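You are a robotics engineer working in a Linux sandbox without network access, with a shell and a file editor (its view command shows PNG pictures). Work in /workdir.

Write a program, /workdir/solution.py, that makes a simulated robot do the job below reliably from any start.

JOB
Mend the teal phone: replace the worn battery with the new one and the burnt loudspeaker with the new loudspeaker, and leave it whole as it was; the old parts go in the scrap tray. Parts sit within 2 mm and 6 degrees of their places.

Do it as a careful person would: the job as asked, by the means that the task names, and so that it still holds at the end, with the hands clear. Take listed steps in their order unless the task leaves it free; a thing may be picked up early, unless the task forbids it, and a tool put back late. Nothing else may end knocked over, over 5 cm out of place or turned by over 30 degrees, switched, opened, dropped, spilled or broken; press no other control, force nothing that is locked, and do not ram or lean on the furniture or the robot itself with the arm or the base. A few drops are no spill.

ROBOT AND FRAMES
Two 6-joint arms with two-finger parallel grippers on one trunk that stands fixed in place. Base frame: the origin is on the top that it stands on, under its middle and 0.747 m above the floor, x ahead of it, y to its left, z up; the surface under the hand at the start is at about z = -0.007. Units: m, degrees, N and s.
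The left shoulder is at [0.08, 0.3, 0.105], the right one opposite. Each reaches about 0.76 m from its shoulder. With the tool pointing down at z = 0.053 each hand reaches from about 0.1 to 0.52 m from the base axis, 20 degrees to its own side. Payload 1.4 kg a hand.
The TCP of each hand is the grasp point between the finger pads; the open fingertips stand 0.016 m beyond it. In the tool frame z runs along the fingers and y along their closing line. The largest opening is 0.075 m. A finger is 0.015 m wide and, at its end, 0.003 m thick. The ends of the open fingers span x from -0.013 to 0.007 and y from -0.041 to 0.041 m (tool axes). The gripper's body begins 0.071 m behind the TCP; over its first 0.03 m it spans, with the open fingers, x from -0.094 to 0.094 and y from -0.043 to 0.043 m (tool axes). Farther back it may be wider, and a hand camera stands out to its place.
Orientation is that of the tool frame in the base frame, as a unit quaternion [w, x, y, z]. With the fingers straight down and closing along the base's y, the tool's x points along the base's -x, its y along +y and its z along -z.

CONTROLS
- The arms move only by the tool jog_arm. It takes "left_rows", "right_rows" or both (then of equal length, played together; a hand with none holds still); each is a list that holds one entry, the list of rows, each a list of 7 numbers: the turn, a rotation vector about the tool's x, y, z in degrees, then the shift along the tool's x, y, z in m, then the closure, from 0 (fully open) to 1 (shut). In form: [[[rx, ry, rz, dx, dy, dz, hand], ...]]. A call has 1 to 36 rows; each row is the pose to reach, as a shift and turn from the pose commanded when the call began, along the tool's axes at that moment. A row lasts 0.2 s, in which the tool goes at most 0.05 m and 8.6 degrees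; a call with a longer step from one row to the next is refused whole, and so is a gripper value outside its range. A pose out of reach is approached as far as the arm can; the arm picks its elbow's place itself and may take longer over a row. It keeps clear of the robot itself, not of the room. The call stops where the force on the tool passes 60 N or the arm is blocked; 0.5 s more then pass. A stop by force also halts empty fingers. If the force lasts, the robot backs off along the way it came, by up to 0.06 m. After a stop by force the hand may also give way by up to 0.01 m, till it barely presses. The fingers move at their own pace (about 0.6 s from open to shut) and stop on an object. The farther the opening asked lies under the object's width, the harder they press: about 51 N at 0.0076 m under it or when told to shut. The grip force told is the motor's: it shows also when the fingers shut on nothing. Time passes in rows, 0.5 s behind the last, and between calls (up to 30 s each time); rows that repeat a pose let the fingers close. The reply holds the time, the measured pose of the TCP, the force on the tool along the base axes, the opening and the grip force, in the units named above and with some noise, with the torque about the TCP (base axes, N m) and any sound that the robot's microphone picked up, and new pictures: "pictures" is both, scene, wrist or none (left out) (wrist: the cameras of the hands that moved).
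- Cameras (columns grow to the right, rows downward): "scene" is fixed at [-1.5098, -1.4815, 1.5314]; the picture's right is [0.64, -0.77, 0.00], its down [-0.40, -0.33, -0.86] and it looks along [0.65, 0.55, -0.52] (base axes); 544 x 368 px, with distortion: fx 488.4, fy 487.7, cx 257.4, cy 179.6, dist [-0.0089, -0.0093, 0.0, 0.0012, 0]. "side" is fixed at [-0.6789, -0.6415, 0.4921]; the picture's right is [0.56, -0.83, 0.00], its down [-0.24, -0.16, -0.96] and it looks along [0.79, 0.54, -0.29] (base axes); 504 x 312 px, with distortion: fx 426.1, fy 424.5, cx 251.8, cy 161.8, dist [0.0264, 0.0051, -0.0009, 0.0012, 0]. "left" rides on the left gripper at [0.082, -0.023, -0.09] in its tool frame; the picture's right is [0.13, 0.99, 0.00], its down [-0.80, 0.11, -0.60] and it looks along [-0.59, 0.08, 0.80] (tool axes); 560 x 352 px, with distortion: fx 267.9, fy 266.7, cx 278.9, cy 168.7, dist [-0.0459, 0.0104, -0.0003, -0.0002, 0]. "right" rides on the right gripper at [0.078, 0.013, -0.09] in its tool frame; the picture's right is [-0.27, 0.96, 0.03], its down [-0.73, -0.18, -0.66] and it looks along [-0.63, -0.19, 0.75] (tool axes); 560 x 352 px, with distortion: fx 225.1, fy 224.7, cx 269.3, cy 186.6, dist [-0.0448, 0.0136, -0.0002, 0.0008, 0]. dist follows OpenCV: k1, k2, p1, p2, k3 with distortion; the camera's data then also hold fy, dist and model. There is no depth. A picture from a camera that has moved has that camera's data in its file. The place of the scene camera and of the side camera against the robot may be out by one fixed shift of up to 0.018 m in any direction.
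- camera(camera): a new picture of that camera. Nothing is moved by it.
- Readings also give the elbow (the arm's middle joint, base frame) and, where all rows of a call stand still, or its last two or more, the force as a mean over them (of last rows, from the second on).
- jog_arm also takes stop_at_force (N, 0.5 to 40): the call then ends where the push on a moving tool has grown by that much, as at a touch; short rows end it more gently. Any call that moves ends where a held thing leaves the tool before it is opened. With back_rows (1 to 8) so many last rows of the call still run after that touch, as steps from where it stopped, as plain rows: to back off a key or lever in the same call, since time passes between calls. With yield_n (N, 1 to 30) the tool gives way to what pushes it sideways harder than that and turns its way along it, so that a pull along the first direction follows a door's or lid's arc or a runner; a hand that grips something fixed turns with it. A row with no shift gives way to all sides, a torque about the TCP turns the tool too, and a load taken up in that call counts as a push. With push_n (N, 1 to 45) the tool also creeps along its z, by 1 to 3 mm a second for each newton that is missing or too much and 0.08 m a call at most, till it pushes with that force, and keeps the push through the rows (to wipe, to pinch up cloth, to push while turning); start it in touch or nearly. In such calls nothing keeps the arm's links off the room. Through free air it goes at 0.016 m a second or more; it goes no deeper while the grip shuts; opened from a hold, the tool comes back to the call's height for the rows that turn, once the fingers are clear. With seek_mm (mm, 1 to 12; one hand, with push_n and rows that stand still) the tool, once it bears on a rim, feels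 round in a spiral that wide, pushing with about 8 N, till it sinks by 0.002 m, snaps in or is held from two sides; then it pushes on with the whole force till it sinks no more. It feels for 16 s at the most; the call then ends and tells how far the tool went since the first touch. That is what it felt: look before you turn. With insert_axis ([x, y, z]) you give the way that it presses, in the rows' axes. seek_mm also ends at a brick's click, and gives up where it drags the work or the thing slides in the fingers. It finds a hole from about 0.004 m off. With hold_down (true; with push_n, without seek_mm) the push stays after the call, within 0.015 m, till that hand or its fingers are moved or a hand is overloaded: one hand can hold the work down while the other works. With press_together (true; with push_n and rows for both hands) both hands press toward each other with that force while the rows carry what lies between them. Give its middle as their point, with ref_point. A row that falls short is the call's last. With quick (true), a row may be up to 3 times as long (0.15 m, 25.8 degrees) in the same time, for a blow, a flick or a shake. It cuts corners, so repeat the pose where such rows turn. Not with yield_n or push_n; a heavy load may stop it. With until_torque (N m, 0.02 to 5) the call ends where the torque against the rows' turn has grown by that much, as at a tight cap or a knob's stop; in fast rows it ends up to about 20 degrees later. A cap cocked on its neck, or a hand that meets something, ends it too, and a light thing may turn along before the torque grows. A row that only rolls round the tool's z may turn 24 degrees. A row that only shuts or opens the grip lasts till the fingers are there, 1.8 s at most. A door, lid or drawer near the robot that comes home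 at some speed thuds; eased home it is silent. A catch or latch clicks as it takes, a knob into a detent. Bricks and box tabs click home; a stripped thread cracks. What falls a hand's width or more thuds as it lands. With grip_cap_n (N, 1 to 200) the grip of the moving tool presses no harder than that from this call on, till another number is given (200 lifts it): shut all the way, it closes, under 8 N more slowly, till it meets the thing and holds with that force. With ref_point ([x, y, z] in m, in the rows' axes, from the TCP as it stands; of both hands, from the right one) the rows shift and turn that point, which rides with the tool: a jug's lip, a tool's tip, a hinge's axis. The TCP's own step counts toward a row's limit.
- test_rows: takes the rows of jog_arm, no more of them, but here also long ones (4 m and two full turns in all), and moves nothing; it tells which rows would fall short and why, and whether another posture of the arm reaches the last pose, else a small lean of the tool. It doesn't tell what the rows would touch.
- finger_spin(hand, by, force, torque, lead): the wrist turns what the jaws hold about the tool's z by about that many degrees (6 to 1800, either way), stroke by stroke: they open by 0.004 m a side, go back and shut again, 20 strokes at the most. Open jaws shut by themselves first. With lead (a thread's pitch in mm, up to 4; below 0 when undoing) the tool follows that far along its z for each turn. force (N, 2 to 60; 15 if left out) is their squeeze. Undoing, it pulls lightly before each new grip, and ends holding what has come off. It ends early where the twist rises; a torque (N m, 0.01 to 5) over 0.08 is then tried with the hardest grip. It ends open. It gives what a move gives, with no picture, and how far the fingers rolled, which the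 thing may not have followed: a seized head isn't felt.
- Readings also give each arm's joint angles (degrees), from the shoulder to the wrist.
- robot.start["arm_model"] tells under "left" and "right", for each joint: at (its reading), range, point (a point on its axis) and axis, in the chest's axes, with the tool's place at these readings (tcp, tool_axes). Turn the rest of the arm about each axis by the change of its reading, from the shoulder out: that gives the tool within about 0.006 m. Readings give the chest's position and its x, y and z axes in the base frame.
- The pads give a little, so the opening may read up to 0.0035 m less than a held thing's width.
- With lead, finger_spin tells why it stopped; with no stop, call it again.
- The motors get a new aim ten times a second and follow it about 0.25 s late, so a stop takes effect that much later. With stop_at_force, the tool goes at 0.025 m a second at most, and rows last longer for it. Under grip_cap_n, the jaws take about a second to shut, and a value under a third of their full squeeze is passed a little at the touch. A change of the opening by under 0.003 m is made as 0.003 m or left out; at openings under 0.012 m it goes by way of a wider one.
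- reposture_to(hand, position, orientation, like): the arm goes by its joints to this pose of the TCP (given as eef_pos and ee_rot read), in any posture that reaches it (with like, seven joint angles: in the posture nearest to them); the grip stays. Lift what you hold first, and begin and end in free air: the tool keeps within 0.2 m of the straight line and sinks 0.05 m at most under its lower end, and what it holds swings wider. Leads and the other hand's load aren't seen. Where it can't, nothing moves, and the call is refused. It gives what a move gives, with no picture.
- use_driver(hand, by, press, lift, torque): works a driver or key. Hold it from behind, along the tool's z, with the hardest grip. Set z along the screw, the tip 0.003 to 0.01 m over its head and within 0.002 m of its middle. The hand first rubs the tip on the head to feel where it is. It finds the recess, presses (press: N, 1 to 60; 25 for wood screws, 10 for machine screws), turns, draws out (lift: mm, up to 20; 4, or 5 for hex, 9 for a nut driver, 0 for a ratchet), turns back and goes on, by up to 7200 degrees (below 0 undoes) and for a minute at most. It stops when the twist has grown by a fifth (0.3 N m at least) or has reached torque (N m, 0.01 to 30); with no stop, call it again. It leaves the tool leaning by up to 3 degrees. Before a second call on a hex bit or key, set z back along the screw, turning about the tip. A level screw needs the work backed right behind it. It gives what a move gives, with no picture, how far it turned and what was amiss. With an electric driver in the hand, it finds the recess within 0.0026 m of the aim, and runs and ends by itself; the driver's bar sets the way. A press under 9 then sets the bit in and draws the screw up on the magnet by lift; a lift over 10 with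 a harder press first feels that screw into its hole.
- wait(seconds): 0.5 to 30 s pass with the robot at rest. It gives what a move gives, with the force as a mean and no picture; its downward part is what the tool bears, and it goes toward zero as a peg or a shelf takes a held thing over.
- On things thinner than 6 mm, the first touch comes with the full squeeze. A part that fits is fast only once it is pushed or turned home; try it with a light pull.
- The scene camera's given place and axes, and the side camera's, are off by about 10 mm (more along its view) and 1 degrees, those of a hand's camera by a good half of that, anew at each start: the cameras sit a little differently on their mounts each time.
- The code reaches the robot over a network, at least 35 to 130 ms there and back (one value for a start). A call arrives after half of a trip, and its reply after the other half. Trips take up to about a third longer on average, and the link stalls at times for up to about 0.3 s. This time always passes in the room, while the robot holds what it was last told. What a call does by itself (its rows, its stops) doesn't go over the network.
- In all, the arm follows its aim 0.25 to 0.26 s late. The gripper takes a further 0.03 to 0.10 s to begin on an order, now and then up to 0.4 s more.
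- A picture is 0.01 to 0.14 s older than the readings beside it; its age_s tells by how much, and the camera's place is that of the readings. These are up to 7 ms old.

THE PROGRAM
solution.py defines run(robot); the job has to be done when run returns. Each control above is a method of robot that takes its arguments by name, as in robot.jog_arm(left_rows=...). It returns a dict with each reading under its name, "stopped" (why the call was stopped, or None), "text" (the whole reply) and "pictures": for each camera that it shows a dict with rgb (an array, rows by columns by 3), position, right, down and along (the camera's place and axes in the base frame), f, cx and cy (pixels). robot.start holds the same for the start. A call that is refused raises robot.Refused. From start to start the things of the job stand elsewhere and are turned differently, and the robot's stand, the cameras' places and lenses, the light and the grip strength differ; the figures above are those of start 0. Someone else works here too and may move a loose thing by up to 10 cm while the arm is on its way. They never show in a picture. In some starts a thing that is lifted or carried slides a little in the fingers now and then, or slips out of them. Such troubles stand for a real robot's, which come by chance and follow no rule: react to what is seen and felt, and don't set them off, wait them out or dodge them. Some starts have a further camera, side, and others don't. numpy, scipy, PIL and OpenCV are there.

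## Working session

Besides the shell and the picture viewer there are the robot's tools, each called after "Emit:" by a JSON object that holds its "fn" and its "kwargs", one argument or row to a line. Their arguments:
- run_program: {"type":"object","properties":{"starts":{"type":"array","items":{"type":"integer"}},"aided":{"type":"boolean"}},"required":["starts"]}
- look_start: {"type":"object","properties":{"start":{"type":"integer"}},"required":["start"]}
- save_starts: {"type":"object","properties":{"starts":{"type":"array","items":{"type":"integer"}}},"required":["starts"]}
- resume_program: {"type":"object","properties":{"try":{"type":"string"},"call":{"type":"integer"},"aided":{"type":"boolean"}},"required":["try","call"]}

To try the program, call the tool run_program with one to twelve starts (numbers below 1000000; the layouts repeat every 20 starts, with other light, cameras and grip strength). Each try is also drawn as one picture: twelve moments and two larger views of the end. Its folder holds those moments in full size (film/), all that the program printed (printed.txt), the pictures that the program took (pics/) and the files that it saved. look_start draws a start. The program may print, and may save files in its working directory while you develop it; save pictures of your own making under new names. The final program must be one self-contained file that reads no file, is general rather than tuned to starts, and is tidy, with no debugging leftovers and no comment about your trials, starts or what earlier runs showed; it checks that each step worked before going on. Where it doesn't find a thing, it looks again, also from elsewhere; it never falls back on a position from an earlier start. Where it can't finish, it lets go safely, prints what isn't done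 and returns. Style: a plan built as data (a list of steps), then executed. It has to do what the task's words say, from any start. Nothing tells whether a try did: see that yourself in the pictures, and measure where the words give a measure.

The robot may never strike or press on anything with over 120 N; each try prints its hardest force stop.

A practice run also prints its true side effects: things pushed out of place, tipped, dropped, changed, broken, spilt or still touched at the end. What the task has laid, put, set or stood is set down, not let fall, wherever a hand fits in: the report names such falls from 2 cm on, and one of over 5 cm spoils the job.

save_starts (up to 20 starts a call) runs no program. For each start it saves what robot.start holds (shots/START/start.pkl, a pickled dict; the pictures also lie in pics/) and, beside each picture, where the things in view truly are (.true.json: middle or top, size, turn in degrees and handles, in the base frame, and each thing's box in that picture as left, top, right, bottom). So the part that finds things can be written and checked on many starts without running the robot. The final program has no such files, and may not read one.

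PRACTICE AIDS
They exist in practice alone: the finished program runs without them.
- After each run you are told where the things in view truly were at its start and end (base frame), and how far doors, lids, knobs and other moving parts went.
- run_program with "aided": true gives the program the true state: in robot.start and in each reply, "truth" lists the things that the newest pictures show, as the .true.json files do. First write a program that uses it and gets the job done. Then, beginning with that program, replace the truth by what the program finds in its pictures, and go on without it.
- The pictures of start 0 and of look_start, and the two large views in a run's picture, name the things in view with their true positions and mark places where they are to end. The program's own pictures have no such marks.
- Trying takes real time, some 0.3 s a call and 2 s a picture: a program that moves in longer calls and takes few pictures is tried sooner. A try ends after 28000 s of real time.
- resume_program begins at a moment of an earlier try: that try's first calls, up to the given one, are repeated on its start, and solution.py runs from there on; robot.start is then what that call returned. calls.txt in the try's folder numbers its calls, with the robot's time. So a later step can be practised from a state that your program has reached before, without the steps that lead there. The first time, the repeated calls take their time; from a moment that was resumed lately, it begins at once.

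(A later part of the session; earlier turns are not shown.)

```bash
cd /workdir; cat src/a_geom.py src/b_model.py src/c_vision.py
```

```text
"""Mends the teal phone: a new battery and a new loudspeaker go in, the old ones to the scrap tray.

Lengths are in millimetres and angles in degrees. The hand cameras are compared with drawings of the
things; one Kalman filter keeps the things' poses, their scale and the errors of arms and cameras.
"""
from collections import namedtuple
from contextlib import suppress
from copy import deepcopy
from functools import lru_cache
from itertools import product

import cv2
import numpy as np
from numpy.linalg import inv, norm
from scipy.spatial.transform import Rotation

# ---------------------------------------------------------------------------------------- geometry


def shift(x=0.0, y=0.0, z=0.0):
    T = np.eye(4)
    T[:3, 3] = x, y, z
    return T


def turn(axis, angle):
    i, j = {"x": (1, 2), "y": (2, 0), "z": (0, 1)}[axis]
    T = np.eye(4)
    T[i, i] = T[j, j] = np.cos(np.radians(angle))
    T[j, i] = np.sin(np.radians(angle))
    T[i, j] = -T[j, i]
    return T


def zoom(percent):
    return np.diag([1 + percent / 100] * 3 + [1])


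def twist(v):
    """Pose from a shift and a rotation vector."""
    T = shift(*v[:3])
    T[:3, :3] = cv2.Rodrigues(np.radians(np.asarray(v[3:6], float)))[0]
    return T


def untwist(T):
    return np.r_[T[:3, 3], Rotation.from_matrix(T[:3, :3]).as_rotvec(degrees=True)]


def apply(T, points):
    return np.asarray(points) @ T[:3, :3].T + T[:3, 3]


def heading(T):
    return np.degrees(np.arctan2(T[1, 0], T[0, 0]))


def lean(T):
    return np.degrees(np.arccos(np.clip(T[2, 2], -1, 1)))


def flat(x, y, z, yaw):
    return shift(x, y, z) @ turn("z", yaw)


def slope(f, n):
    """Jacobian of f at the zero vector of length n."""
    here = f(np.zeros(n))
    return np.stack([(f(d * 1e-3) - here) * 1e3 for d in np.eye(n)], -1)


# -------------------------------------------------------------------------------------- kinematics

TIP = 16.3
TCP_TO_HAND = shift(z=TIP) @ turn("y", 180)
JOINT_LOW = np.array([-140, -70, 8, -85, 10, -112])
JOINT_HIGH = np.array([140, 85, 165, 84.5, 170, 112])


def forward(q, side):
    """Hand frame (at the fingertips, z up the fingers, x away from the camera) and its Jacobian."""
    chain = [((60, 300 * side, 105), "z", -side, q[0]), ((20, 0, 0), "y", 1, q[1]),
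             ((0, 0, 264), "y", 1, q[2]), ((-60, 0, 245), "y", 1, q[3]),
             ((0, 0, 73.6), "x", -side, q[4] - 90), ((0, 0, 0), "z", -side, q[5])]
    T, axes, origins = np.eye(4), [], []
    for link, axis, sign, angle in chain:
        T = T @ shift(*link) @ turn(axis, sign * angle)
        axes.append(sign * T[:3, "xyz".index(axis)])
        origins.append(T[:3, 3])
    T = T @ shift(44, 0, 166.7) @ TCP_TO_HAND
    return T, np.vstack([np.radians(np.cross(axes, T[:3, 3] - origins)).T, np.transpose(axes)])


def pose_error(goal, T):
    return np.r_[goal[:3, 3] - T[:3, 3], untwist(goal @ inv(T))[3:]]


def inverse(goal, side, q=None):
    """Joint angles for a hand pose, NaN where there are none."""
    if q is None:
        bearing = np.degrees(np.arctan2(goal[1, 3] - 300 * side, goal[0, 3] - 60))
        q = [-side * bearing, 25, 80, 75, 90, side * ((heading(goal) - bearing + 180) % 360 - 180)]
    q = np.array(q, float)
    for _ in range(20):
        T, J = forward(q, side)
        step = np.linalg.solve(J, pose_error(goal, T))
        q += step * min(1, 20 / (abs(step).max() + 1e-9))
        if abs(step).max() < 1e-2:
            return q
    return np.full(6, np.nan)


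# ---------------------------------------------------------------------------- drawings of the things

Face = namedtuple("Face", "points colour weight")

# Rounded slabs, back to front: x, y, length, width, corner radius, top, thickness, colour, edge weight.
SLABS = {
    "holder": [
        (0, 0, 163.3, 96, 7.4, -33.9, 6, (88, 93, 91), 1),
        (-70.9, 0, 4.4, 39.4, 0.1, -33.9, 0, (66, 70, 69), 0.3)],
    "frame": [
        (0, 0, 131, 61.3, 8.3, -8.2, 1.5, (38, 44, 44), 1),
        (0, 0, 127, 57.5, 6.5, -6.2, 2, (48, 53, 52), 0),
        (10.5, 0, 8.5, 34.5, 0.1, -6.2, 0, (28, 31, 31), 0.7),
        (-24.2, 0, 8.5, 34.5, 0.1, -6.2, 0, (28, 31, 31), 0.7),
        (-52.55, 13.25, 16.15, 21.6, 2, -5.05, 1.1, (49, 83, 55), 1),
        (-56.95, 5.9, 6.65, 8.1, 0.2, -3.3, 1.7, (100, 110, 106), 1),
        (-52, 17.5, 8, 8, 4, -3.3, 1.7, (85, 92, 85), 1),
        (37.75, 16.85, 15.45, 14.3, 1.4, -5.5, 0.7, (32, 52, 38), 1),
        (44.5, -7.25, 29.55, 33.1, 1.4, -5.1, 1.1, (42, 70, 44), 1),
        (37.75, 16.45, 11.5, 10.55, 0.2, -3.7, 1.4, (91, 101, 94), 1),
        (54.15, -12.6, 6.55, 10.3, 0.2, -3.8, 1.3, (30, 34, 32), 1),
        (42.55, -8.65, 13.4, 19.15, 0.2, -3.5, 1.6, (120, 76, 44), 1),
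        (53.5, 16.35, 9.45, 9.45, 0.4, -3.6, 2.6, (85, 94, 88), 1),
        (53.7, 16.45, 8.4, 8.4, 4.2, -3.6, 0, (22, 26, 27), 1)],
    "shell": [
        (0, 0, 131, 61.45, 8.3, 0, 8.2, (30, 92, 88), 1),
        (54.35, 16.6, 15.6, 15.4, 4.7, 0, 0, (28, 32, 31), 1),
        (56.5, 3, 4, 4, 2, 0, 0, (110, 120, 100), 1),
        (-42.8, 0, 2.4, 15.3, 0.1, 0, 0, (45, 105, 100), 0.3)],
    "upper cover": [
        (0, 27.4, 28, 1, 0.2, -1, 4, (30, 37, 42), 0),
        (0, -27.4, 28, 1, 0.2, -1, 4, (30, 37, 42), 0),
        (0, 0, 38.5, 55.85, 3, 0, 0.9, (36, 43, 48), 1),
        (11.55, 16.45, 9.1, 9.1, 4.55, 0, 0, (58, 64, 66), 0.5),
        (11.55, 16.45, 7.1, 7.1, 3.55, 0, 0, (12, 13, 14), 1),
        (-7.6, 17.65, 6.8, 6.8, 0.1, 0, 0, (105, 116, 113), 1),
        (-7.6, 17.65, 4.4, 4.4, 0.1, 0, 0, (65, 72, 70), 0),
        (8.2, -18.4, 6.8, 6.8, 0.1, 0, 0, (105, 116, 113), 1),
        (8.2, -18.4, 4.4, 4.4, 0.1, 0, 0, (65, 72, 70), 0)],
    "lower cover": [
        (0, 27.4, 10, 1, 0.2, -1, 4, (30, 37, 42), 0),
        (0, -27.4, 10, 1, 0.2, -1, 4, (30, 37, 42), 0),
        (0, 0, 19.9, 55.85, 3, 0, 0.9, (42, 50, 56), 1),
        (0.2, 13.7, 3.6, 16, 0.1, 0, 0, (56, 64, 70), 0.3),
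        (0, -11.8, 11.2, 19.3, 0.1, 0, 0, (18, 21, 22), 0.7)] + [
        (0, -3.9 - 2.17 * bar, 9, 0.8, 0.1, 0, 0, (85, 92, 92), 0.3) for bar in range(8)],
    "worn battery": [
        (0, 0, 63, 49.6, 1.1, 0, 3.8, (100, 110, 108), 1),
        (29.3, 0, 4.4, 48.8, 0.3, 0, 0, (115, 102, 25), 1),
        (-20.6, -14.2, 10.5, 10.5, 0.1, 0, 0, (60, 66, 66), 0.3)],
    "burnt speaker": [
        (0, 0, 13.45, 21.4, 1.6, 0, 4, (84, 68, 46), 1),
        (0, 1.5, 9.15, 13.45, 0.1, 0, 0, (55, 42, 29), 1),
        (0, 1.5, 5.85, 9.65, 0.1, 0, 0, (35, 38, 35), 1),
        (2.7, -8.35, 2.95, 1.95, 0.1, 0, 0, (129, 116, 65), 1),
        (-2.7, -8.35, 2.95, 1.95, 0.1, 0, 0, (129, 116, 65), 1)],
    "new battery": [
        (0, 0, 63, 49.6, 1.1, 0, 3.8, (37, 71, 115), 1),
        (29.1, 0, 4.3, 47.7, 0.1, 0, 0, (123, 98, 17), 1),
        (29.1, -11.6, 4.3, 8, 0.1, 0, 0, (97, 79, 37), 0.5),
        (-19.9, -14.1, 10.7, 10.7, 0.1, 0, 0, (100, 120, 142), 0.5)],
    "new speaker": [
        (0, 0, 13.45, 21.4, 1.6, 0, 4, (158, 156, 146), 1),
        (0, 1.5, 9.15, 13.45, 0.1, 0, 0, (77, 76, 72), 1),
        (0, 1.5, 5.85, 9.65, 0.1, 0, 0, (29, 29, 27), 1),
        (2.7, -8.35, 2.95, 1.95, 0.1, 0, 0, (80, 68, 38), 1),
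        (-2.7, -8.35, 2.95, 1.95, 0.1, 0, 0, (80, 68, 38), 1)],
}
PATCHES = {"upper cover": [((115, 85, 65), [(3.7, -0.6), (0.2, 3), (-9.7, 1.9), (-12.7, -4.2), (-9.1, -10.3), (0, -10.9), (3.6, -7.3)])]}
SEATS = {"shell": (0, 0, 0), "upper cover": (42.5, 0, -1.25), "lower cover": (-52.6, 0, -1.25),
         "worn battery": (-6.8, 0, -2.5), "burnt speaker": (-52.6, -11.5, -2.2),
         "new battery": (-6.8, 0, -2.5), "new speaker": (-52.6, -11.5, -2.2)}
HEIGHT = {"phone": 40.5, "shell": 8.2, "upper cover": 5, "lower cover": 5, "worn battery": 3.8, "burnt speaker": 4,
          "new battery": 3.8, "new speaker": 4}
MAIN = {name: int(np.argmax([slab[2] * slab[3] for slab in slabs])) for name, slabs in SLABS.items()}
FINGER = np.array([[-6, 26, 80.4], [-6.01, 22.84, 65.4], [-6.17, 7.34, 28.68], [-5.94, 2.71, 1.6],
                   [-6.13, 0, 1.6], [6.25, -0.72, 3.17], [57.84, 2.87, 58.6], [80, 4, 82.4]])


def radius(name):
    return np.hypot(*SLABS[name][MAIN[name]][2:4]) / 2


def subdivide(corners, pitch):
    """A closed outline with no segment longer than pitch."""
    return np.vstack([np.linspace(a, b, int(norm(b - a) / pitch) + 1, endpoint=False)
                      for a, b in zip(corners, np.roll(corners, -1, 0))])


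def slab_faces(x, y, length, width, radius, top, thickness, colour, weight):
    corners = []
    for quarter, (sx, sy) in enumerate([(1, 1), (-1, 1), (-1, -1), (1, -1)]):
        for a in np.linspace(quarter, quarter + 1, 2 + int(1.5 * np.sqrt(radius))) * np.pi / 2:
            corners.append([x + sx * (length / 2 - radius + 1e-3) + radius * np.cos(a),
                            y + sy * (width / 2 - radius + 1e-3) + radius * np.sin(a), top])
    rim, colour = subdivide(np.array(corners), np.clip(max(length, width) / 16, 1.5, 4)), np.float32(colour)
    wall = [Face(np.vstack([rim, rim - [0, 0, thickness]]), 0.5 * colour, None)] if thickness else []
    return wall + [Face(rim, colour, weight)]


@lru_cache(None)
def drawing(name):
    return [face for slab in SLABS[name] for face in slab_faces(*slab)] + [
        Face(subdivide(np.pad(corners, [(0, 0), (0, 1)]), 2), np.float32(colour), 1) for colour, corners in PATCHES.get(name, [])]


def placed(faces, T):
    return [face._replace(points=apply(T, face.points)) for face in faces]


def finger_faces(gap):
    rim = subdivide(FINGER + [0, gap / 2, 0], 2.5)
    front, colour = np.vstack([FINGER[:5], [-6, 0, FINGER[0, 2]]]) + [0, gap / 2, 0], np.float32((30, 35, 38))
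    return [Face(points * [1, side, 1], colour, weight)
            for side in (1, -1) for points, weight in ((front, 0), (rim, 1.0 * (rim[:, 2] < 55)))]


# ------------------------------------------------------------------------------------------ vision

OPPONENT = np.float32([[0.3, 0.5, 0.2], [0.8, -0.8, 0], [-0.35, -0.35, 0.7]])
FINE = 4


def blur(image, sigma):
    return cv2.GaussianBlur(image, (0, 0), sigma)


def gradients(image, sigma):
    """Gradients of brightness and hue: rows by columns by direction by channel."""
    smooth = blur(image, sigma) @ OPPONENT.T
    return np.stack([cv2.Sobel(smooth, -1, 1, 0), cv2.Sobel(smooth, -1, 0, 1)], 2) * np.float32(sigma / 8)


def edge_features(image, sigma, level=None):
    """Edges, of length 1 where clear: by twice their angle, whichever side is brighter, and signed along each axis."""
    g = gradients(image, sigma)
    strength = np.sqrt((g * g).sum((2, 3), keepdims=True)) + 1e-6
    full = strength + (level or 1.5 * np.median(strength) + 0.01 * image.mean())
    gx, gy = np.moveaxis(g / full, 2, 0)
    return [np.dstack([(gx * gx - gy * gy).sum(2), 2 * (gx * gy).sum(2)]) * (full / strength)[..., 0], gx, gy]


def sample(image, uv):
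    return cv2.remap(image, uv.astype(np.float32), None, cv2.INTER_LINEAR, borderMode=cv2.BORDER_REPLICATE)


def nearest(image, uv):
    """Pixel values at uv, zero outside the picture."""
    padded = np.pad(image, [(1, 1), (1, 1)] + [(0, 0)] * (image.ndim - 2))
    at = np.clip(np.rint(uv) + 1, 0, [image.shape[1] + 1, image.shape[0] + 1]).astype(int)
    return padded[at[..., 1], at[..., 0]]


class View:
    """One picture of a hand camera."""

    def __init__(self, picture):
        self.image = picture["rgb"].astype(np.float32)
        self.size = np.array(self.image.shape[1::-1])
        self.focal = np.array([picture["f"], picture.get("fy", picture["f"])])
        self.centre = np.array([picture["cx"], picture["cy"]])
        self.distortion = picture.get("dist", [0] * 5)
        pixels = cv2.resize(self.image, None, fx=0.125, fy=0.125, interpolation=cv2.INTER_AREA).reshape(-1, 3)
        tint = pixels[:, 1:].max(1) - pixels[:, 0]
        self.mat = np.median(pixels[tint >= np.percentile(tint, 88)], 0)
        self.edge_maps = {}

    def project(self, points):
        xy = np.clip(points[..., :2] / np.maximum(points[..., 2:], 5), -2.5, 2.5)
        x, y = xy[..., 0], xy[..., 1]
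        r = x * x + y * y
        k1, k2, p1, p2, k3 = self.distortion
        radial = 1 + r * (k1 + r * (k2 + r * k3))
        return np.stack([x * radial + 2 * p1 * x * y + p2 * (r + 2 * x * x),
                         y * radial + 2 * p2 * x * y + p1 * (r + 2 * y * y)], -1) * self.focal + self.centre

    def shows(self, uv, margin=3):
        return ((uv > margin) & (uv < self.size - 1 - margin)).all(-1)

    def edges(self, sigma):
        if sigma not in self.edge_maps:
            self.edge_maps[sigma] = np.dstack(edge_features(self.image, sigma))
        return self.edge_maps[sigma]

    def colours_at(self, points, before):
        """The colours seen at points (camera axes), and whether they show past the faces before them."""
        hidden = np.zeros(self.image.shape[:2], np.uint8)
        for face in before:
            cv2.fillPoly(hidden, [np.int32(self.project(face.points))], 1)
        uv = self.project(points)
        shown = self.shows(uv) & (points[..., 2] > 20) & (nearest(cv2.dilate(hidden, np.ones((9, 9))), uv) == 0)
        return sample(self.image, uv), shown


class Sketch:
    """Faces (in camera axes, back to front) drawn as the camera would see them, around those sought."""

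    def __init__(self, view, behind, sought, before, margin):
        self.view, self.faces = view, behind + sought + before
        outlines = [view.project(face.points) for face in self.faces]
        own = range(len(behind), len(behind) + len(sought))
        extent = np.vstack([outlines[i] for i in own])
        self.corner = np.clip(extent.min(0) - margin, 0, view.size - 8).astype(int)
        width, height = np.clip(extent.max(0) + margin, self.corner + 8, view.size).astype(int) - self.corner
        self.labels = np.zeros((height * FINE, width * FINE), np.uint8)
        for i, (face, uv) in enumerate(zip(self.faces, outlines)):
            polygon = np.rint(((uv - self.corner + 0.5) * FINE - 0.5) * 16).astype(np.int32)
            cv2.fillPoly(self.labels, [cv2.convexHull(polygon) if face.weight is None else polygon], i + 1, shift=4)
        self.real = view.image[self.corner[1]:, self.corner[0]:][:height, :width]
        self.coarse = self.labels[FINE // 2::FINE, FINE // 2::FINE]
        palette = np.zeros((256, 1, 3), np.uint8)
        palette[0] = np.median(self.real[self.coarse == self.coarse.min()], 0)
        palette[1:len(self.faces) + 1, 0] = [face.colour for face in self.faces]
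        self.image = np.float32(cv2.resize(cv2.LUT(cv2.merge([self.labels] * 3), palette), (width, height),
                                           interpolation=cv2.INTER_AREA))
        self.collect_edges(own, outlines)

    def collect_edges(self, own, outlines):
        """Keeps the points of the sought outlines that nothing hides, with their normals in the picture."""
        rows = []
        for i in own:
            points, _, weight = self.faces[i]
            if weight is not None and np.any(weight):
                along = np.roll(outlines[i], -1, 0) - outlines[i]
                length = norm(along, axis=1) + 1e-9
                rows.append(np.c_[(points + np.roll(points, -1, 0)) / 2, along[:, 1] / length, -along[:, 0] / length,
                                  weight * np.minimum(length / 4, 1), np.full(len(points), i + 1)])
        rows = np.vstack(rows)
        uv = self.view.project(rows[:, :3])
        front, around = (nearest(cv2.dilate(self.coarse, np.ones((n, n))), uv - self.corner) for n in (3, 7))
        in_sight = self.view.shows(uv) & (around <= own[-1] + 1)
        keep = in_sight & (front == rows[:, 6]) & (rows[:, 5] > 0.1)
        self.points, self.normals, self.weights, self.uv = rows[keep, :3], rows[keep, 3:5], rows[keep, 5], uv[keep]
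        self.share = rows[in_sight, 5].sum() / rows[:, 5].sum()
        self.ids = rows[keep, 6].astype(int) - 1 - own[0]  # DEV

    def agreement(self, moves, sigma):
        """How well the picture's edges match the drawn ones (at most 1) for each move of the edge points."""
        drawn = nearest(gradients(self.image, np.hypot(sigma, 0.8)), self.uv - self.corner).reshape(-1, 6)
        strength = norm(drawn, axis=1)
        (nx, ny), weights = self.normals.T, self.weights / (strength + 3)
        drawn = np.c_[strength * (nx * nx - ny * ny), strength * 2 * nx * ny, drawn] / 2
        seen = nearest(self.view.edges(sigma), self.uv + moves).reshape(len(moves), -1)
        return seen @ np.float32(drawn * weights[:, None]).ravel() / (weights @ strength + 1)

    def recoloured(self):
        """The drawing with each face in the shades that the picture has there."""
        image, covers = self.image.copy(), []
        for label in np.unique(self.coarse):
            left, top, w, h = cv2.boundingRect(cv2.dilate(np.uint8(self.coarse == label), np.ones((3, 3))))
            mask = np.uint8(self.labels[top * FINE:(top + h) * FINE, left * FINE:(left + w) * FINE] == label) * 240
            cover = cv2.resize(mask, (w, h), interpolation=cv2.INTER_AREA) / np.float32(240)
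            covers.append((np.s_[top:top + h, left:left + w], cv2.merge([cover] * 3)))
        for power in (3, 1, 1):
            rest = self.real - blur(image, 0.8)
            for box, cover in covers:
                trust = blur(cover, 0.8) ** power
                image[box] += cover * cv2.blur(rest[box] * trust, (15, 15)) / (cv2.blur(trust, (15, 15)) + 0.003)
        return blur(image, 0.8)

    def offsets(self, reach):
        """How far along its normal each edge lies from where it is drawn, and how sure that is."""
        def profile(image, uv, half):
            across = np.arange(-half, half + 0.1, 0.5)[:, None] * self.normals[:, None]
            values = sum(sample(image, (uv + k * self.normals[:, ::-1] * [1, -1])[:, None] + across) for k in (-1, 0, 1))
            return (values[:, 2:] - values[:, :-2]) / 3

        drawn = profile(self.recoloured(), self.uv - self.corner, 2.5)
        taper = np.hanning(drawn.shape[1] + 2)[1:-1]
        seen = np.lib.stride_tricks.sliding_window_view(profile(self.view.image, self.uv, 2.5 + reach), len(taper), 1)
        drawn = drawn.transpose(0, 2, 1)[:, None]
        energy = (drawn ** 2 * taper).sum((2, 3))
        match = (seen * drawn * taper).sum((2, 3)) / np.sqrt(energy * ((seen ** 2 * taper).sum((2, 3)) + 0.2 * energy) + 1e-6)
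        best, each = np.clip(match.argmax(1), 1, match.shape[1] - 2), np.arange(len(match))
        low, peak, high = (match[each, best + k] for k in (-1, 0, 1))
        offset = (best + np.clip(0.5 * (low - high) / np.minimum(low - 2 * peak + high, -1e-6), -1, 1)) / 2 - reach
        sure = np.clip(peak / 0.9, 0, 1) ** 4 * (peak >= np.maximum(low, high)) * energy[:, 0] / (energy[:, 0] + 100)
        return offset, sure * self.weights


Fit = namedtuple("Fit", "change covariance score share")


def fit(view, behind, faces, before, pose, scale, prior):
    """Finds the change of a thing's pose and scale, of covariance prior, that makes its faces match the picture."""
    def carry(change):
        return pose @ twist(change) @ zoom(scale + change[6])

    def draw(change, margin):
        sketch = Sketch(view, behind, placed(faces, carry(change)), before, margin)
        own = apply(inv(carry(change)), sketch.points)
        return sketch, slope(lambda d: view.project(apply(carry(change + d), own)), 7)

    change, root, limit = np.zeros(len(prior)), np.linalg.cholesky(prior), np.inf
    nothing = Fit(change, prior, 0.0, 0.0)
    while limit > 2:
        sketch, J = draw(change, 12)
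        if len(J) < 8:
            return nothing
        _, sizes, ways = np.linalg.svd(J.reshape(-1, len(change)) @ root / np.sqrt(len(J)), full_matrices=False)
        spans, step = np.minimum(3.5 * sizes, limit), 1.0
        while np.prod(2 * (spans // step) + 1) * len(J) > 1.5e6:
            step *= 1.26
        grid = np.stack(np.meshgrid(*[np.arange(-n, n + 1) * step / (size + 1e-9)
                                      for n, size in zip(spans // step, sizes)]), -1).reshape(-1, len(change))
        trials = grid @ ways @ root.T
        strain = (np.linalg.solve(root, (change + trials).T) ** 2).sum(0)
        scores = sketch.agreement(np.tensordot(trials, J, (1, 2)), max(1.0, round(0.7 * step, 1)))
        change, limit = change + trials[(scores - 0.004 * strain).argmax()], 1.5 * step
    stiffness = inv(prior)
    for reach in (3, 2, 1.5, 1.5):
        sketch, J = draw(change, 8)
        if len(J) < 8:
            return nothing
        offset, sure = sketch.offsets(reach)
        J, step = np.einsum("na,nak->nk", sketch.normals, J), np.zeros(len(change))
        for width in np.geomspace(reach, 0.5, 6):
            weighted = J.T * sure / (1 + ((offset - J @ step) / width) ** 2) / 0.5 ** 2
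            covariance = inv(weighted @ J + stiffness)
            step = covariance @ (weighted @ offset - stiffness @ change)
        change = change + step
    view.last = sketch, offset, sure, offset - J @ step  # DEV
    agreement = sketch.agreement((J @ step)[None, :, None] * sketch.normals, 1.0)[0]
    found = sure @ (abs(offset - J @ step) < 0.6) / (sketch.weights.sum() + 1)
    return Fit(change, covariance, (2 * agreement + found) / 3, sketch.share)


def bench_points(pitch, z):
    """A grid over the part of the bench that the arms work in: rows along y, columns along x."""
    x, y = np.meshgrid(np.arange(0, 600, pitch), np.arange(-620, 620, pitch))
    return np.float32(np.stack([x, y, np.full(x.shape, z)], -1))


@lru_cache(None)
def templates(name):
    """A drawing from above: millimetres per pixel, its main colour, and its edges for every ten degrees of turn."""
    length, width, main = *SLABS[name][MAIN[name]][2:4], np.float32(SLABS[name][MAIN[name]][7])
    pitch = max(np.hypot(length, width) / 36, 0.9)
    side, turned = 2 * int(np.hypot(length, width) / 2 / pitch) + 9, []
    for yaw in range(0, 360, 10):
        features = []
        for ground in (main + (60, 0, 60), main):
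            plan = np.full((side * FINE, side * FINE, 3), ground, np.float32)
            for face in placed(drawing(name), turn("z", yaw)):
                if face.weight is not None:
                    cv2.fillPoly(plan, [np.int32((face.points[:, :2] / pitch + side / 2) * FINE)], face.colour.tolist())
            features.append(edge_features(cv2.resize(plan, (side, side), interpolation=cv2.INTER_AREA), 1, 3))
        turned.append(features[0][:1] + features[1][1:])
    return pitch, main, turned


def likely_places(view, camera, name, z, before, allowed, count=3):
    """The level poses at height z at which a drawing best matches the picture as seen from above."""
    pitch, colour, turned = templates(name)
    points, half = bench_points(pitch, z), len(turned[0][0]) // 2
    image, shown = view.colours_at(apply(inv(camera), points), before)
    shown &= norm(points - camera[:3, 3], axis=-1) < min(400 * pitch, 600)
    left, top, width, height = cv2.boundingRect(np.uint8(shown))
    if min(width, height) < 8:
        return []
    points, image, shown = (a[top:top + height, left:left + width] for a in (points, image, shown))
    seen = [np.pad(feature * shown[..., None], [(half, half), (half, half), (0, 0)]) for feature in edge_features(image, 1, 3)]
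    scores = np.array([sum(cv2.matchTemplate(a, b, cv2.TM_CCORR) for a, b in zip(seen, drawn)) for drawn in turned])
    tint = np.log((image + 10) / (colour + 10)) @ OPPONENT.T
    alike = np.where(shown, np.exp(-((tint / [1.5, 0.4, 0.4]) ** 2).sum(2)), 0.5)
    best, places = scores.max(0) * blur(alike, half / 4) * allowed(points), []
    for _ in range(count):
        column, row = cv2.minMaxLoc(best)[3]
        places.append(flat(*points[row, column], 10 * scores[:, row, column].argmax()))
        view.peaks = getattr(view, "peaks", []) + [best.max() / 100]  # DEV
        cv2.circle(best, (column, row), half // 2, -1, -1)
    return places
```

```bash
cd /workdir; cat src/d_belief.py src/e_arm.py src/f_world.py
```

```text
# ------------------------------------------------------------------------------------------ belief


def difference(a, b):
    return untwist(inv(a) @ b) if a.ndim == 2 else b - a


class Belief:
    """Kalman filter over named vectors and poses; the error of a pose is a twist in its own axes."""

    def __init__(self):
        self.values, self.index, self.covariance = {}, {}, np.zeros((0, 0))

    def changed(self, change):
        values = dict(self.values)
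        for name, index in self.index.items():
            if change[index].any():
                value = values[name]
                values[name] = value @ twist(change[index]) if value.ndim == 2 else value + change[index]
        return values

    def sensitivity(self, f):
        return slope(lambda change: np.atleast_1d(f(self.changed(change))), len(self.covariance))

    def define(self, name, f, sigma):
        """Sets an entry to a function of all entries, give or take sigma."""
        value = f(self.values)
        if name not in self.index:
            self.values[name] = value
            self.index[name] = len(self.covariance) + np.arange(len(sigma))
            self.covariance = np.pad(self.covariance, (0, len(sigma)))
        index, step = self.index[name], np.eye(len(self.covariance))
        step[index] = self.sensitivity(lambda values: difference(value, f(values)))
        self.values[name], self.covariance = value, step @ self.covariance @ step.T
        self.loosen(name, sigma)

    def loosen(self, name, sigma):
        self.covariance[self.index[name], self.index[name]] += np.square(sigma)

    def spread(self, f, sigma):
        H = self.sensitivity(f)
        return H @ self.covariance @ H.T + np.diag(np.square(sigma))

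    def update(self, f, sigma, outcome, left_over=0):
        """Takes in that f, give or take sigma, was found at outcome with the covariance left_over."""
        prior = self.spread(f, sigma)
        gain = self.covariance @ self.sensitivity(f).T @ inv(prior)
        start, pull = f(self.values), outcome - f(self.values)
        reached = outcome - np.square(sigma) * np.linalg.solve(prior, np.atleast_1d(outcome - start))
        for _ in range(3):
            pull = np.atleast_1d(pull + reached - f(self.changed(gain @ np.atleast_1d(pull))))
        self.values = self.changed(gain @ pull)
        self.covariance -= gain @ (prior - left_over) @ gain.T
        self.covariance = (self.covariance + self.covariance.T) / 2


# --------------------------------------------------------------------------------------------- arm

FULL_OPENING = 75.2
STIFFNESS = np.array([1.4, 1.4, 1.4, 0.175, 0.175, 0.175])  # N m per degree
FRICTION = np.array([0.4, 1.3, 1.1, 1.2, 0.9, 0.9])  # how far an aim has to lead its joint
SAG = np.array([0.05, 0.3, 0.12, 0, 0.05, 0])  # where a joint rests against its aim
BACKLASH = np.array([0.2, 0, 0, 0, 0, 0])
FLEX = np.array([0, 0.06, 0.07, 0.2, 0.17, 0.09])  # share of the lead that the links give behind the motors
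SHAKE = np.array([0.72, 1.8, -1.25, 1.8, 1.2, 1.2])  # swing of the aims that overcomes the friction
BREAKAWAY = np.array([0.6, 2.25, 1.25, 1.45, 1.45, 1.0])  # height of a short pulse that just moves a joint
SCATTER = np.array([0.1, 0.06, 0.08, 0.06, 0.05, 0.05])  # how far a joint strays from where a pulse should take it
RINGING = np.array([1, -1, 1, -1, 1, -1, 0.7, -0.4, 0])


class Arm:
    """Drives one arm by joint aims and keeps its latest readings."""

    def __init__(self, robot, name):
        self.robot, self.name, self.side = robot, name, 1 if name == "left" else -1
        self.sounds, self.opening, self.links = "", FULL_OPENING, np.zeros(6)
        self.shoulder, self.parking, self.has_touched = np.array([60, 300 * self.side]), 0, False
        self.threshold = {way: BREAKAWAY.copy() for way in (1, -1)}
        self.read(robot.start)
        self.aim, self.aim_is_sure = self.angles, True

    def read(self, reply):
        """Joint angles, refined by the pose of the tool, which is read more finely."""
        def reading(key):
            return np.array(reply[f"{self.name}_{key}"], float)

        tool = shift(*1000 * reading("eef_pos"))
        tool[:3, :3] = Rotation.from_quat(np.roll(reading("ee_rot"), -1)).as_matrix()
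        angles = np.delete(reading("joint angles"), 2)
        hand, J = forward(angles, self.side)
        weighted = J.T * [0.1, 0.1, 0.1, 0.5, 0.5, 0.5]
        self.angles = angles + np.linalg.solve(weighted @ J + np.eye(6), weighted @ pose_error(tool @ TCP_TO_HAND, hand))
        self.links = np.clip(self.links, self.angles - BACKLASH, self.angles + BACKLASH)
        self.gap, self.force = 1000 * reading("finger_gap"), reading("wrist_force")
        self.sounds += str(reply.get("heard") or "")

    @property
    def heard_snap(self):
        return self.sounds.rfind("snap") > self.sounds.rfind("pop")

    @property
    def bent(self):
        return self.links + 0.45 * np.tanh(FLEX * (self.angles - self.aim) / 0.45)

    def tool(self, angles):
        return forward(angles, self.side)[0] @ inv(TCP_TO_HAND)

    def rows(self, aims):
        """The argument that has the robot go through joint aims."""
        steps = [untwist(inv(self.tool(self.aim)) @ self.tool(aim)) for aim in aims]
        closure = 1 - self.opening / FULL_OPENING
        return {f"{self.name}_rows": [[np.r_[step[3:], step[:3] / 1000, closure].tolist() for step in steps]]}

    def clears_robot(self, angles):
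        trace("test", self, {})  # DEV
        return "no clear posture" not in self.robot.test_rows(**self.rows([angles]))["text"]

    def play(self, aims):
        """Plays joint aims, five a second, till they have all run or a call is cut short."""
        for first in range(0, len(aims), 36):
            chunk = aims[first:first + 36]
            reply = self.robot.jog_arm(**self.rows(chunk), quick=True)
            self.read(reply)
            self.aim = np.array(chunk[-1])
            trace("play", self, reply, rows=len(chunk))  # DEV
            if reply["stopped"] or any("out of reach" in key for key in reply):
                self.aim, self.aim_is_sure = self.angles, False
                return

    def reset_aim(self):
        """Makes the commanded pose a known one again after a call that was cut short."""
        aim = np.clip(self.angles - SAG, JOINT_LOW, JOINT_HIGH)
        tool = self.tool(aim)
        with suppress(self.robot.Refused):
            self.read(self.robot.reposture_to(
                hand=self.name, position=(tool[:3, 3] / 1000).tolist(), like=np.insert(aim, 2, 0).tolist(),
                orientation=np.roll(Rotation.from_matrix(tool[:3, :3]).as_quat(), 1).tolist()))
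            self.aim, self.aim_is_sure = aim, True
        trace("reset", self, {"sure": self.aim_is_sure})  # DEV

    def open(self, opening):
        self.opening = float(np.clip(opening, 0, FULL_OPENING))
        self.play([self.aim] * 3)

    def relax(self):
        self.play(np.linspace(self.aim, self.angles - SAG, 4)[1:])

    def follow(self, path):
        """Moves through joint angles, each aim leading its joint by the friction."""
        ways = np.clip(np.diff([self.angles, *path], axis=0) * len(path) / 0.15, -1, 1)
        aims = np.array(path) + ways * (FRICTION + BACKLASH) - SAG
        self.play([self.angles + 0.8 * ways[0] * FRICTION - SAG, *aims, aims[-1], aims[-1], path[-1] - SAG])

    def shake(self, rest, swing):
        """Frees the joints of their friction by a small vibration that dies away at rest."""
        self.play(rest - SAG + np.outer(RINGING, swing * SHAKE))

    def settle(self, goal, tolerance):
        """Eases the hand to within a tolerance of its pose at goal, by those joints that add the least scatter."""
        J = forward(goal, self.side)[1] / np.array(tolerance)[:, None]

        def outlook(used):
            step = np.linalg.lstsq(J * used, J @ error, rcond=None)[0] * used
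            scatter = (J * J).sum(0) @ (used * SCATTER ** 2 + (0.1 * step) ** 2)
            return norm(J @ (error - step)) ** 2 + scatter * min(1, attempt / 3), used, step

        for attempt in range(8):
            error = goal - self.bent
            print("      settle", f2(J @ error * tolerance), "|", f2(error))  # DEV
            if abs(J @ error).max() < 1:
                return
            choices = product((0, 1) if abs(error[0]) > 1.25 * BACKLASH[0] else (0,), *[(0, 1)] * 5)
            self.tap(min(map(outlook, list(choices)[1:]))[2])

    def tap(self, step):
        """Inches joints on by short pulses; learns from the outcome what it takes to break each one free."""
        ways, start = np.sign(step) * (abs(step) > 0.03), self.angles
        step = ways ** 2 * (self.links + step + ways * BACKLASH - start)
        ahead, back = self.threshold[1], self.threshold[-1]
        rest = step + 0.25 * (ahead - back)
        peak = np.select([ways > 0, ways < 0], [step + ahead, step - back], rest)
        self.play([start - SAG + lead for lead in (peak, rest) * 3])
        LOG[-1].update(used=ways != 0, step=step, peak=peak, got=self.angles - start)  # DEV
        for way, threshold in self.threshold.items():
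            short = (start + step - self.angles) * way * (ways == way)
            threshold += np.clip(short / (1 + abs(step)), -0.3, 0.2)
            threshold[:] = np.clip(threshold, 0, np.minimum(2.3 * BREAKAWAY, 3 * BREAKAWAY - self.threshold[-way]))


# ------------------------------------------------------------------------------------------- world

PLAY = np.array([0.22, 0.1, 0.1, 0.2, 0.2, 0.15])
FAIR_SCORE, GOOD_SCORE, SURE_SCORE = 0.32, 0.42, 0.58
CELL = 4
MAT, DARK, BRIGHT, RED = range(4)


class Bench:
    """A map of what the bench shows from above: bare mat, dark things, bright things and the red tray."""

    def __init__(self, z):
        self.points = bench_points(CELL, z)
        self.votes = np.zeros(self.points.shape[:2] + (4,), np.float32)

    def kinds(self, view, camera, before):
        image, shown = view.colours_at(apply(inv(camera), self.points), before)
        mat = norm(image / (norm(image, axis=2, keepdims=True) + 1) - view.mat / norm(view.mat), axis=2) < 0.13
        red = image[..., 0] > 1.8 * image[..., 1:].max(2)
        bright = image.mean(2) > 0.65 * np.percentile(view.image.mean(2), 99)
        return np.eye(4)[np.select([mat, red, bright], [MAT, RED, BRIGHT], DARK)] * shown[..., None]

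    def add(self, view, camera, before):
        distance = norm(self.points - camera[:3, 3], axis=2, keepdims=True)
        self.votes += self.kinds(view, camera, before) * (distance < 620) * (300 / distance) ** 4

    def share(self, kind):
        return self.votes[..., kind] / (self.votes.sum(2) + 1e-6)

    def at(self, grid, points):
        return nearest(grid, (points[..., :2] - self.points[0, 0, :2]) / CELL)

    def peaks(self, grid, count):
        grid, found = np.float32(grid), []
        for _ in range(count):
            column, row = cv2.minMaxLoc(grid)[3]
            found.append(self.points[row, column, :2].astype(float))
            cv2.circle(grid, (column, row), 80 // CELL, -1, -1)
        return found


def depth_in(mask):
    """How far each cell of the map lies inside a mask."""
    return CELL * cv2.distanceTransform(np.uint8(mask), cv2.DIST_L2, 5)


class World:
    """What is known of the things and the hands, kept up by the hand cameras."""

    def __init__(self, robot):
        self.robot, self.belief = robot, Belief()
        self.arms = [Arm(robot, "left"), Arm(robot, "right")]
        self.seated = ["worn battery", "burnt speaker", "upper cover", "lower cover", "shell"]
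        self.loose, self.held, self.failed_routes = set(), {}, []
        self.last_angles = {arm.name: arm.angles for arm in self.arms}
        self.belief.define("scale", lambda _: np.zeros(1), [2.6])
        self.belief.define("table", lambda _: np.array([-6.0]), [5])
        self.bench, self.tray = Bench(self.table + 10), None
        self.open_ground, self.past_edge = (np.eye(4), -np.inf, np.inf), None
        for arm in self.arms:
            picture = robot.start["pictures"][arm.name]
            camera = shift(*1000 * np.array(picture["position"]))
            camera[:3, :3] = Rotation.from_matrix(np.c_[picture["right"], picture["down"], picture["along"]]).as_matrix()
            self.belief.define(arm.name + " mount", lambda _: inv(forward(arm.angles, arm.side)[0]) @ camera,
                               [4, 4, 6, 0.4, 0.4, 0.4])
            self.belief.define(arm.name + " offset", lambda _: np.zeros(6), [1.2, 1.5, 2, 3, 2.5, 2.5])
            self.belief.define(arm.name + " play", lambda _: np.zeros(6), PLAY)

    @property
    def size(self):
        return 1 + self.belief.values["scale"][0] / 100

    @property
    def table(self):
        return self.belief.values["table"][0]

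    def offset(self, arm, values=None):
        values = values or self.belief.values
        return values[arm.name + " offset"] + values[arm.name + " play"]

    def hand(self, arm, values=None):
        return forward(arm.bent + self.offset(arm, values), arm.side)[0]

    def camera(self, arm, values=None):
        return self.hand(arm, values) @ (values or self.belief.values)[arm.name + " mount"]

    def seat(self, part, values=None):
        values = values or self.belief.values
        return values["phone"] @ shift(*apply(zoom(values["scale"][0]), SEATS[part]))

    def pose(self, thing, values=None):
        values = values or self.belief.values
        if thing in self.seated:
            return self.seat(thing, values)
        for arm in self.arms:
            if self.held.get(arm.name) == thing:
                return self.hand(arm, values) @ values[thing]
        return values[thing]

    def along_hand(self, part, sigma):
        """An uncertainty along the axes of a hand, in the axes of the part that it holds."""
        return (np.reshape(sigma, (2, 3)) @ abs(self.belief.values[part][:3, :3])).ravel()

    def attach(self, arm, part):
        """Notes that the fingers have shut on a part, which sets it square between them."""
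        def hold(values):
            x, _, z, _, pitch, _ = untwist(inv(self.hand(arm, values)) @ self.pose(part, values) @ inv(square))
            return twist([x, 0, z, 0, pitch, 0]) @ square

        square = turn("z", 90 * round(heading(inv(self.hand(arm)) @ self.pose(part)) / 90))
        self.belief.define(part, hold, np.zeros(6))
        self.belief.loosen(part, self.along_hand(part, [0.7, 0.2, 0.4, 0.7, 1.5, 0.5]))
        self.forget(part)
        self.held[arm.name] = part

    def detach(self, part):
        """Notes that a part now lies loose about where it was held or seated."""
        self.belief.define(part, lambda values: self.pose(part, values), [1, 1, 1, 1.5, 1.5, 1.5])
        self.forget(part)
        self.loose.add(part)

    def fasten(self, part):
        self.forget(part)
        self.seated.append(part)

    def forget(self, part):
        self.seated = [other for other in self.seated if other != part]
        self.held = {name: other for name, other in self.held.items() if other != part}
        self.loose.discard(part)

    def faces(self, thing):
        if thing != "phone":
            return drawing(thing)
        parts = sorted(self.seated, key=lambda part: SEATS[part][2])
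        return drawing("holder") + drawing("frame") + [
            face for part in parts for face in placed(drawing(part), shift(*SEATS[part]))]

    def picture(self, arm):
        """Takes a picture; the arm's play is known the less the farther it has moved since the last one."""
        kept = np.exp(-(abs(arm.angles - self.last_angles[arm.name]).max() + 3) / 40)
        self.belief.define(arm.name + " play", lambda values: kept * values[arm.name + " play"],
                           PLAY * np.sqrt(1 - kept ** 2))
        self.last_angles[arm.name] = arm.angles
        reply = self.robot.camera(camera=arm.name)
        trace("picture", arm, reply, world=self)  # DEV
        return View(reply["pictures"][arm.name])

    def layers(self, arm, thing):
        """The faces behind a thing and before it, in camera axes."""
        to_camera, scale = inv(self.camera(arm)), zoom(self.belief.values["scale"][0])
        things = {thing, "phone", self.held.get(arm.name, thing), *self.loose}
        order = sorted(things, key=lambda name: self.pose(name)[2, 3] - 15 * (name == "phone"))
        drawn = [placed(self.faces(name), to_camera @ self.pose(name) @ scale) for name in order]
        drawn.append(placed(finger_faces(arm.gap), to_camera @ self.hand(arm)))
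        return sum(drawn[:order.index(thing)], []), sum(drawn[order.index(thing) + 1:], [])

    def in_hand(self, arm):
        """The faces of the fingers and of what they hold, in camera axes."""
        values, part = self.belief.values, self.held.get(arm.name)
        faces = placed(drawing(part), values[part] @ zoom(values["scale"][0])) if part else []
        return placed(faces + finger_faces(arm.gap), inv(values[arm.name + " mount"]))

    def see_fingers(self, arm, view):
        def seen(values):
            return np.r_[untwist(mount @ inv(values[arm.name + " mount"])), 0]

        mount, noise = self.belief.values[arm.name + " mount"], [0.2, 0.1, 0.2, 0.1, 0.1, 0.1, 0.01]
        found = fit(view, [], finger_faces(arm.gap), [], inv(mount), 0, self.belief.spread(seen, noise))
        trace("fit", arm, None, thing="fingers", fit=found)  # DEV
        if found.score > GOOD_SCORE:
            self.belief.update(seen, noise, found.change, found.covariance)
        return found.score > GOOD_SCORE

    def match(self, arm, view, thing):
        """Fits a thing's drawing to the picture and takes the outcome in; gives the score."""
        def seen(values):
            return np.r_[untwist(inv(self.camera(arm, values) @ pose) @ self.pose(thing, values)), values["scale"] - scale]

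        pose, scale = inv(self.camera(arm)) @ self.pose(thing), self.belief.values["scale"][0]
        behind, before = self.layers(arm, thing)
        noise = np.r_[0.05, 0.05, 0.1, np.array([12, 12, 4, 25]) / radius("frame" if thing == "phone" else thing)]
        found = fit(view, behind, self.faces(thing), before, pose, scale, self.belief.spread(seen, noise))
        trace("fit", arm, None, thing=thing, fit=found)  # DEV
        self.belief.update(seen, noise, found.change, found.covariance)
        return found.score * min(1, found.share / (0.03 if thing == "phone" else 0.35 if thing in self.held.values() else 0.55))

    def best_match(self, arm, view, thing, guesses, least, enough, margin):
        """Matches a thing after each guess (a change of the belief) and keeps the best outcome; gives its score or 0."""
        start, best, best_score = self.belief, self.belief, 0
        for guess in guesses:
            self.belief = deepcopy(start)
            guess()
            score = self.match(arm, view, thing)
            if score > max(least, best_score + margin):
                best, best_score = self.belief, score
            if score > enough:
                break
        self.belief = best
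        return best_score

    def spot(self, arm, view, thing, heights, allowed):
        """Looks for a thing anywhere in a picture, with its top near one of the heights over the bench."""
        def suppose(place):
            def level(values):
                camera = self.camera(arm, values)
                ray, z = camera[:3, :3] @ seen[:3, 3], values["table"][0] + height * (1 + values["scale"][0] / 100)
                return flat(*camera[:3, 3] + ray * (z - camera[2, 3]) / ray[2], heading(camera @ seen))

            seen, height = inv(self.camera(arm)) @ place, place[2, 3] - self.table
            return lambda: self.belief.define(thing, level, [8, 8, 0.4, 0.2, 0.2, 7] if thing == "phone" else [5, 5, 7, 2, 2, 7])

        name = thing if thing != "phone" else "shell" if "shell" in self.seated else "frame"
        places = [place @ turn("z", yaw) for height in heights for place in
                  likely_places(view, self.camera(arm), name, self.table + height, self.in_hand(arm), allowed)
                  for yaw in (0, 180)]
        return self.best_match(arm, view, thing, [suppose(place) for place in places], GOOD_SCORE, 1, 0)

    def see(self, arm, view, thing):
        """Follows a thing in a picture; where it matches badly, the thing or the arm may have shifted."""
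        def loosened(amount):
            if thing == "phone":
                return lambda: self.belief.loosen(arm.name + " play", amount * PLAY)
            sigma = [1, 1, 0.3, 0.2, 0.2, 1] if thing in self.loose else self.along_hand(thing, [1, 0.1, 0.3, 0.2, 1.5, 0.3])
            return lambda: self.belief.loosen(thing, amount * np.array(sigma))

        return self.best_match(arm, view, thing, [loosened(0.2), loosened(4)], FAIR_SCORE, SURE_SCORE, 0.06)

    def look(self, arm, *things):
        view = self.picture(arm)
        return all([self.see(arm, view, thing) for thing in things])
```

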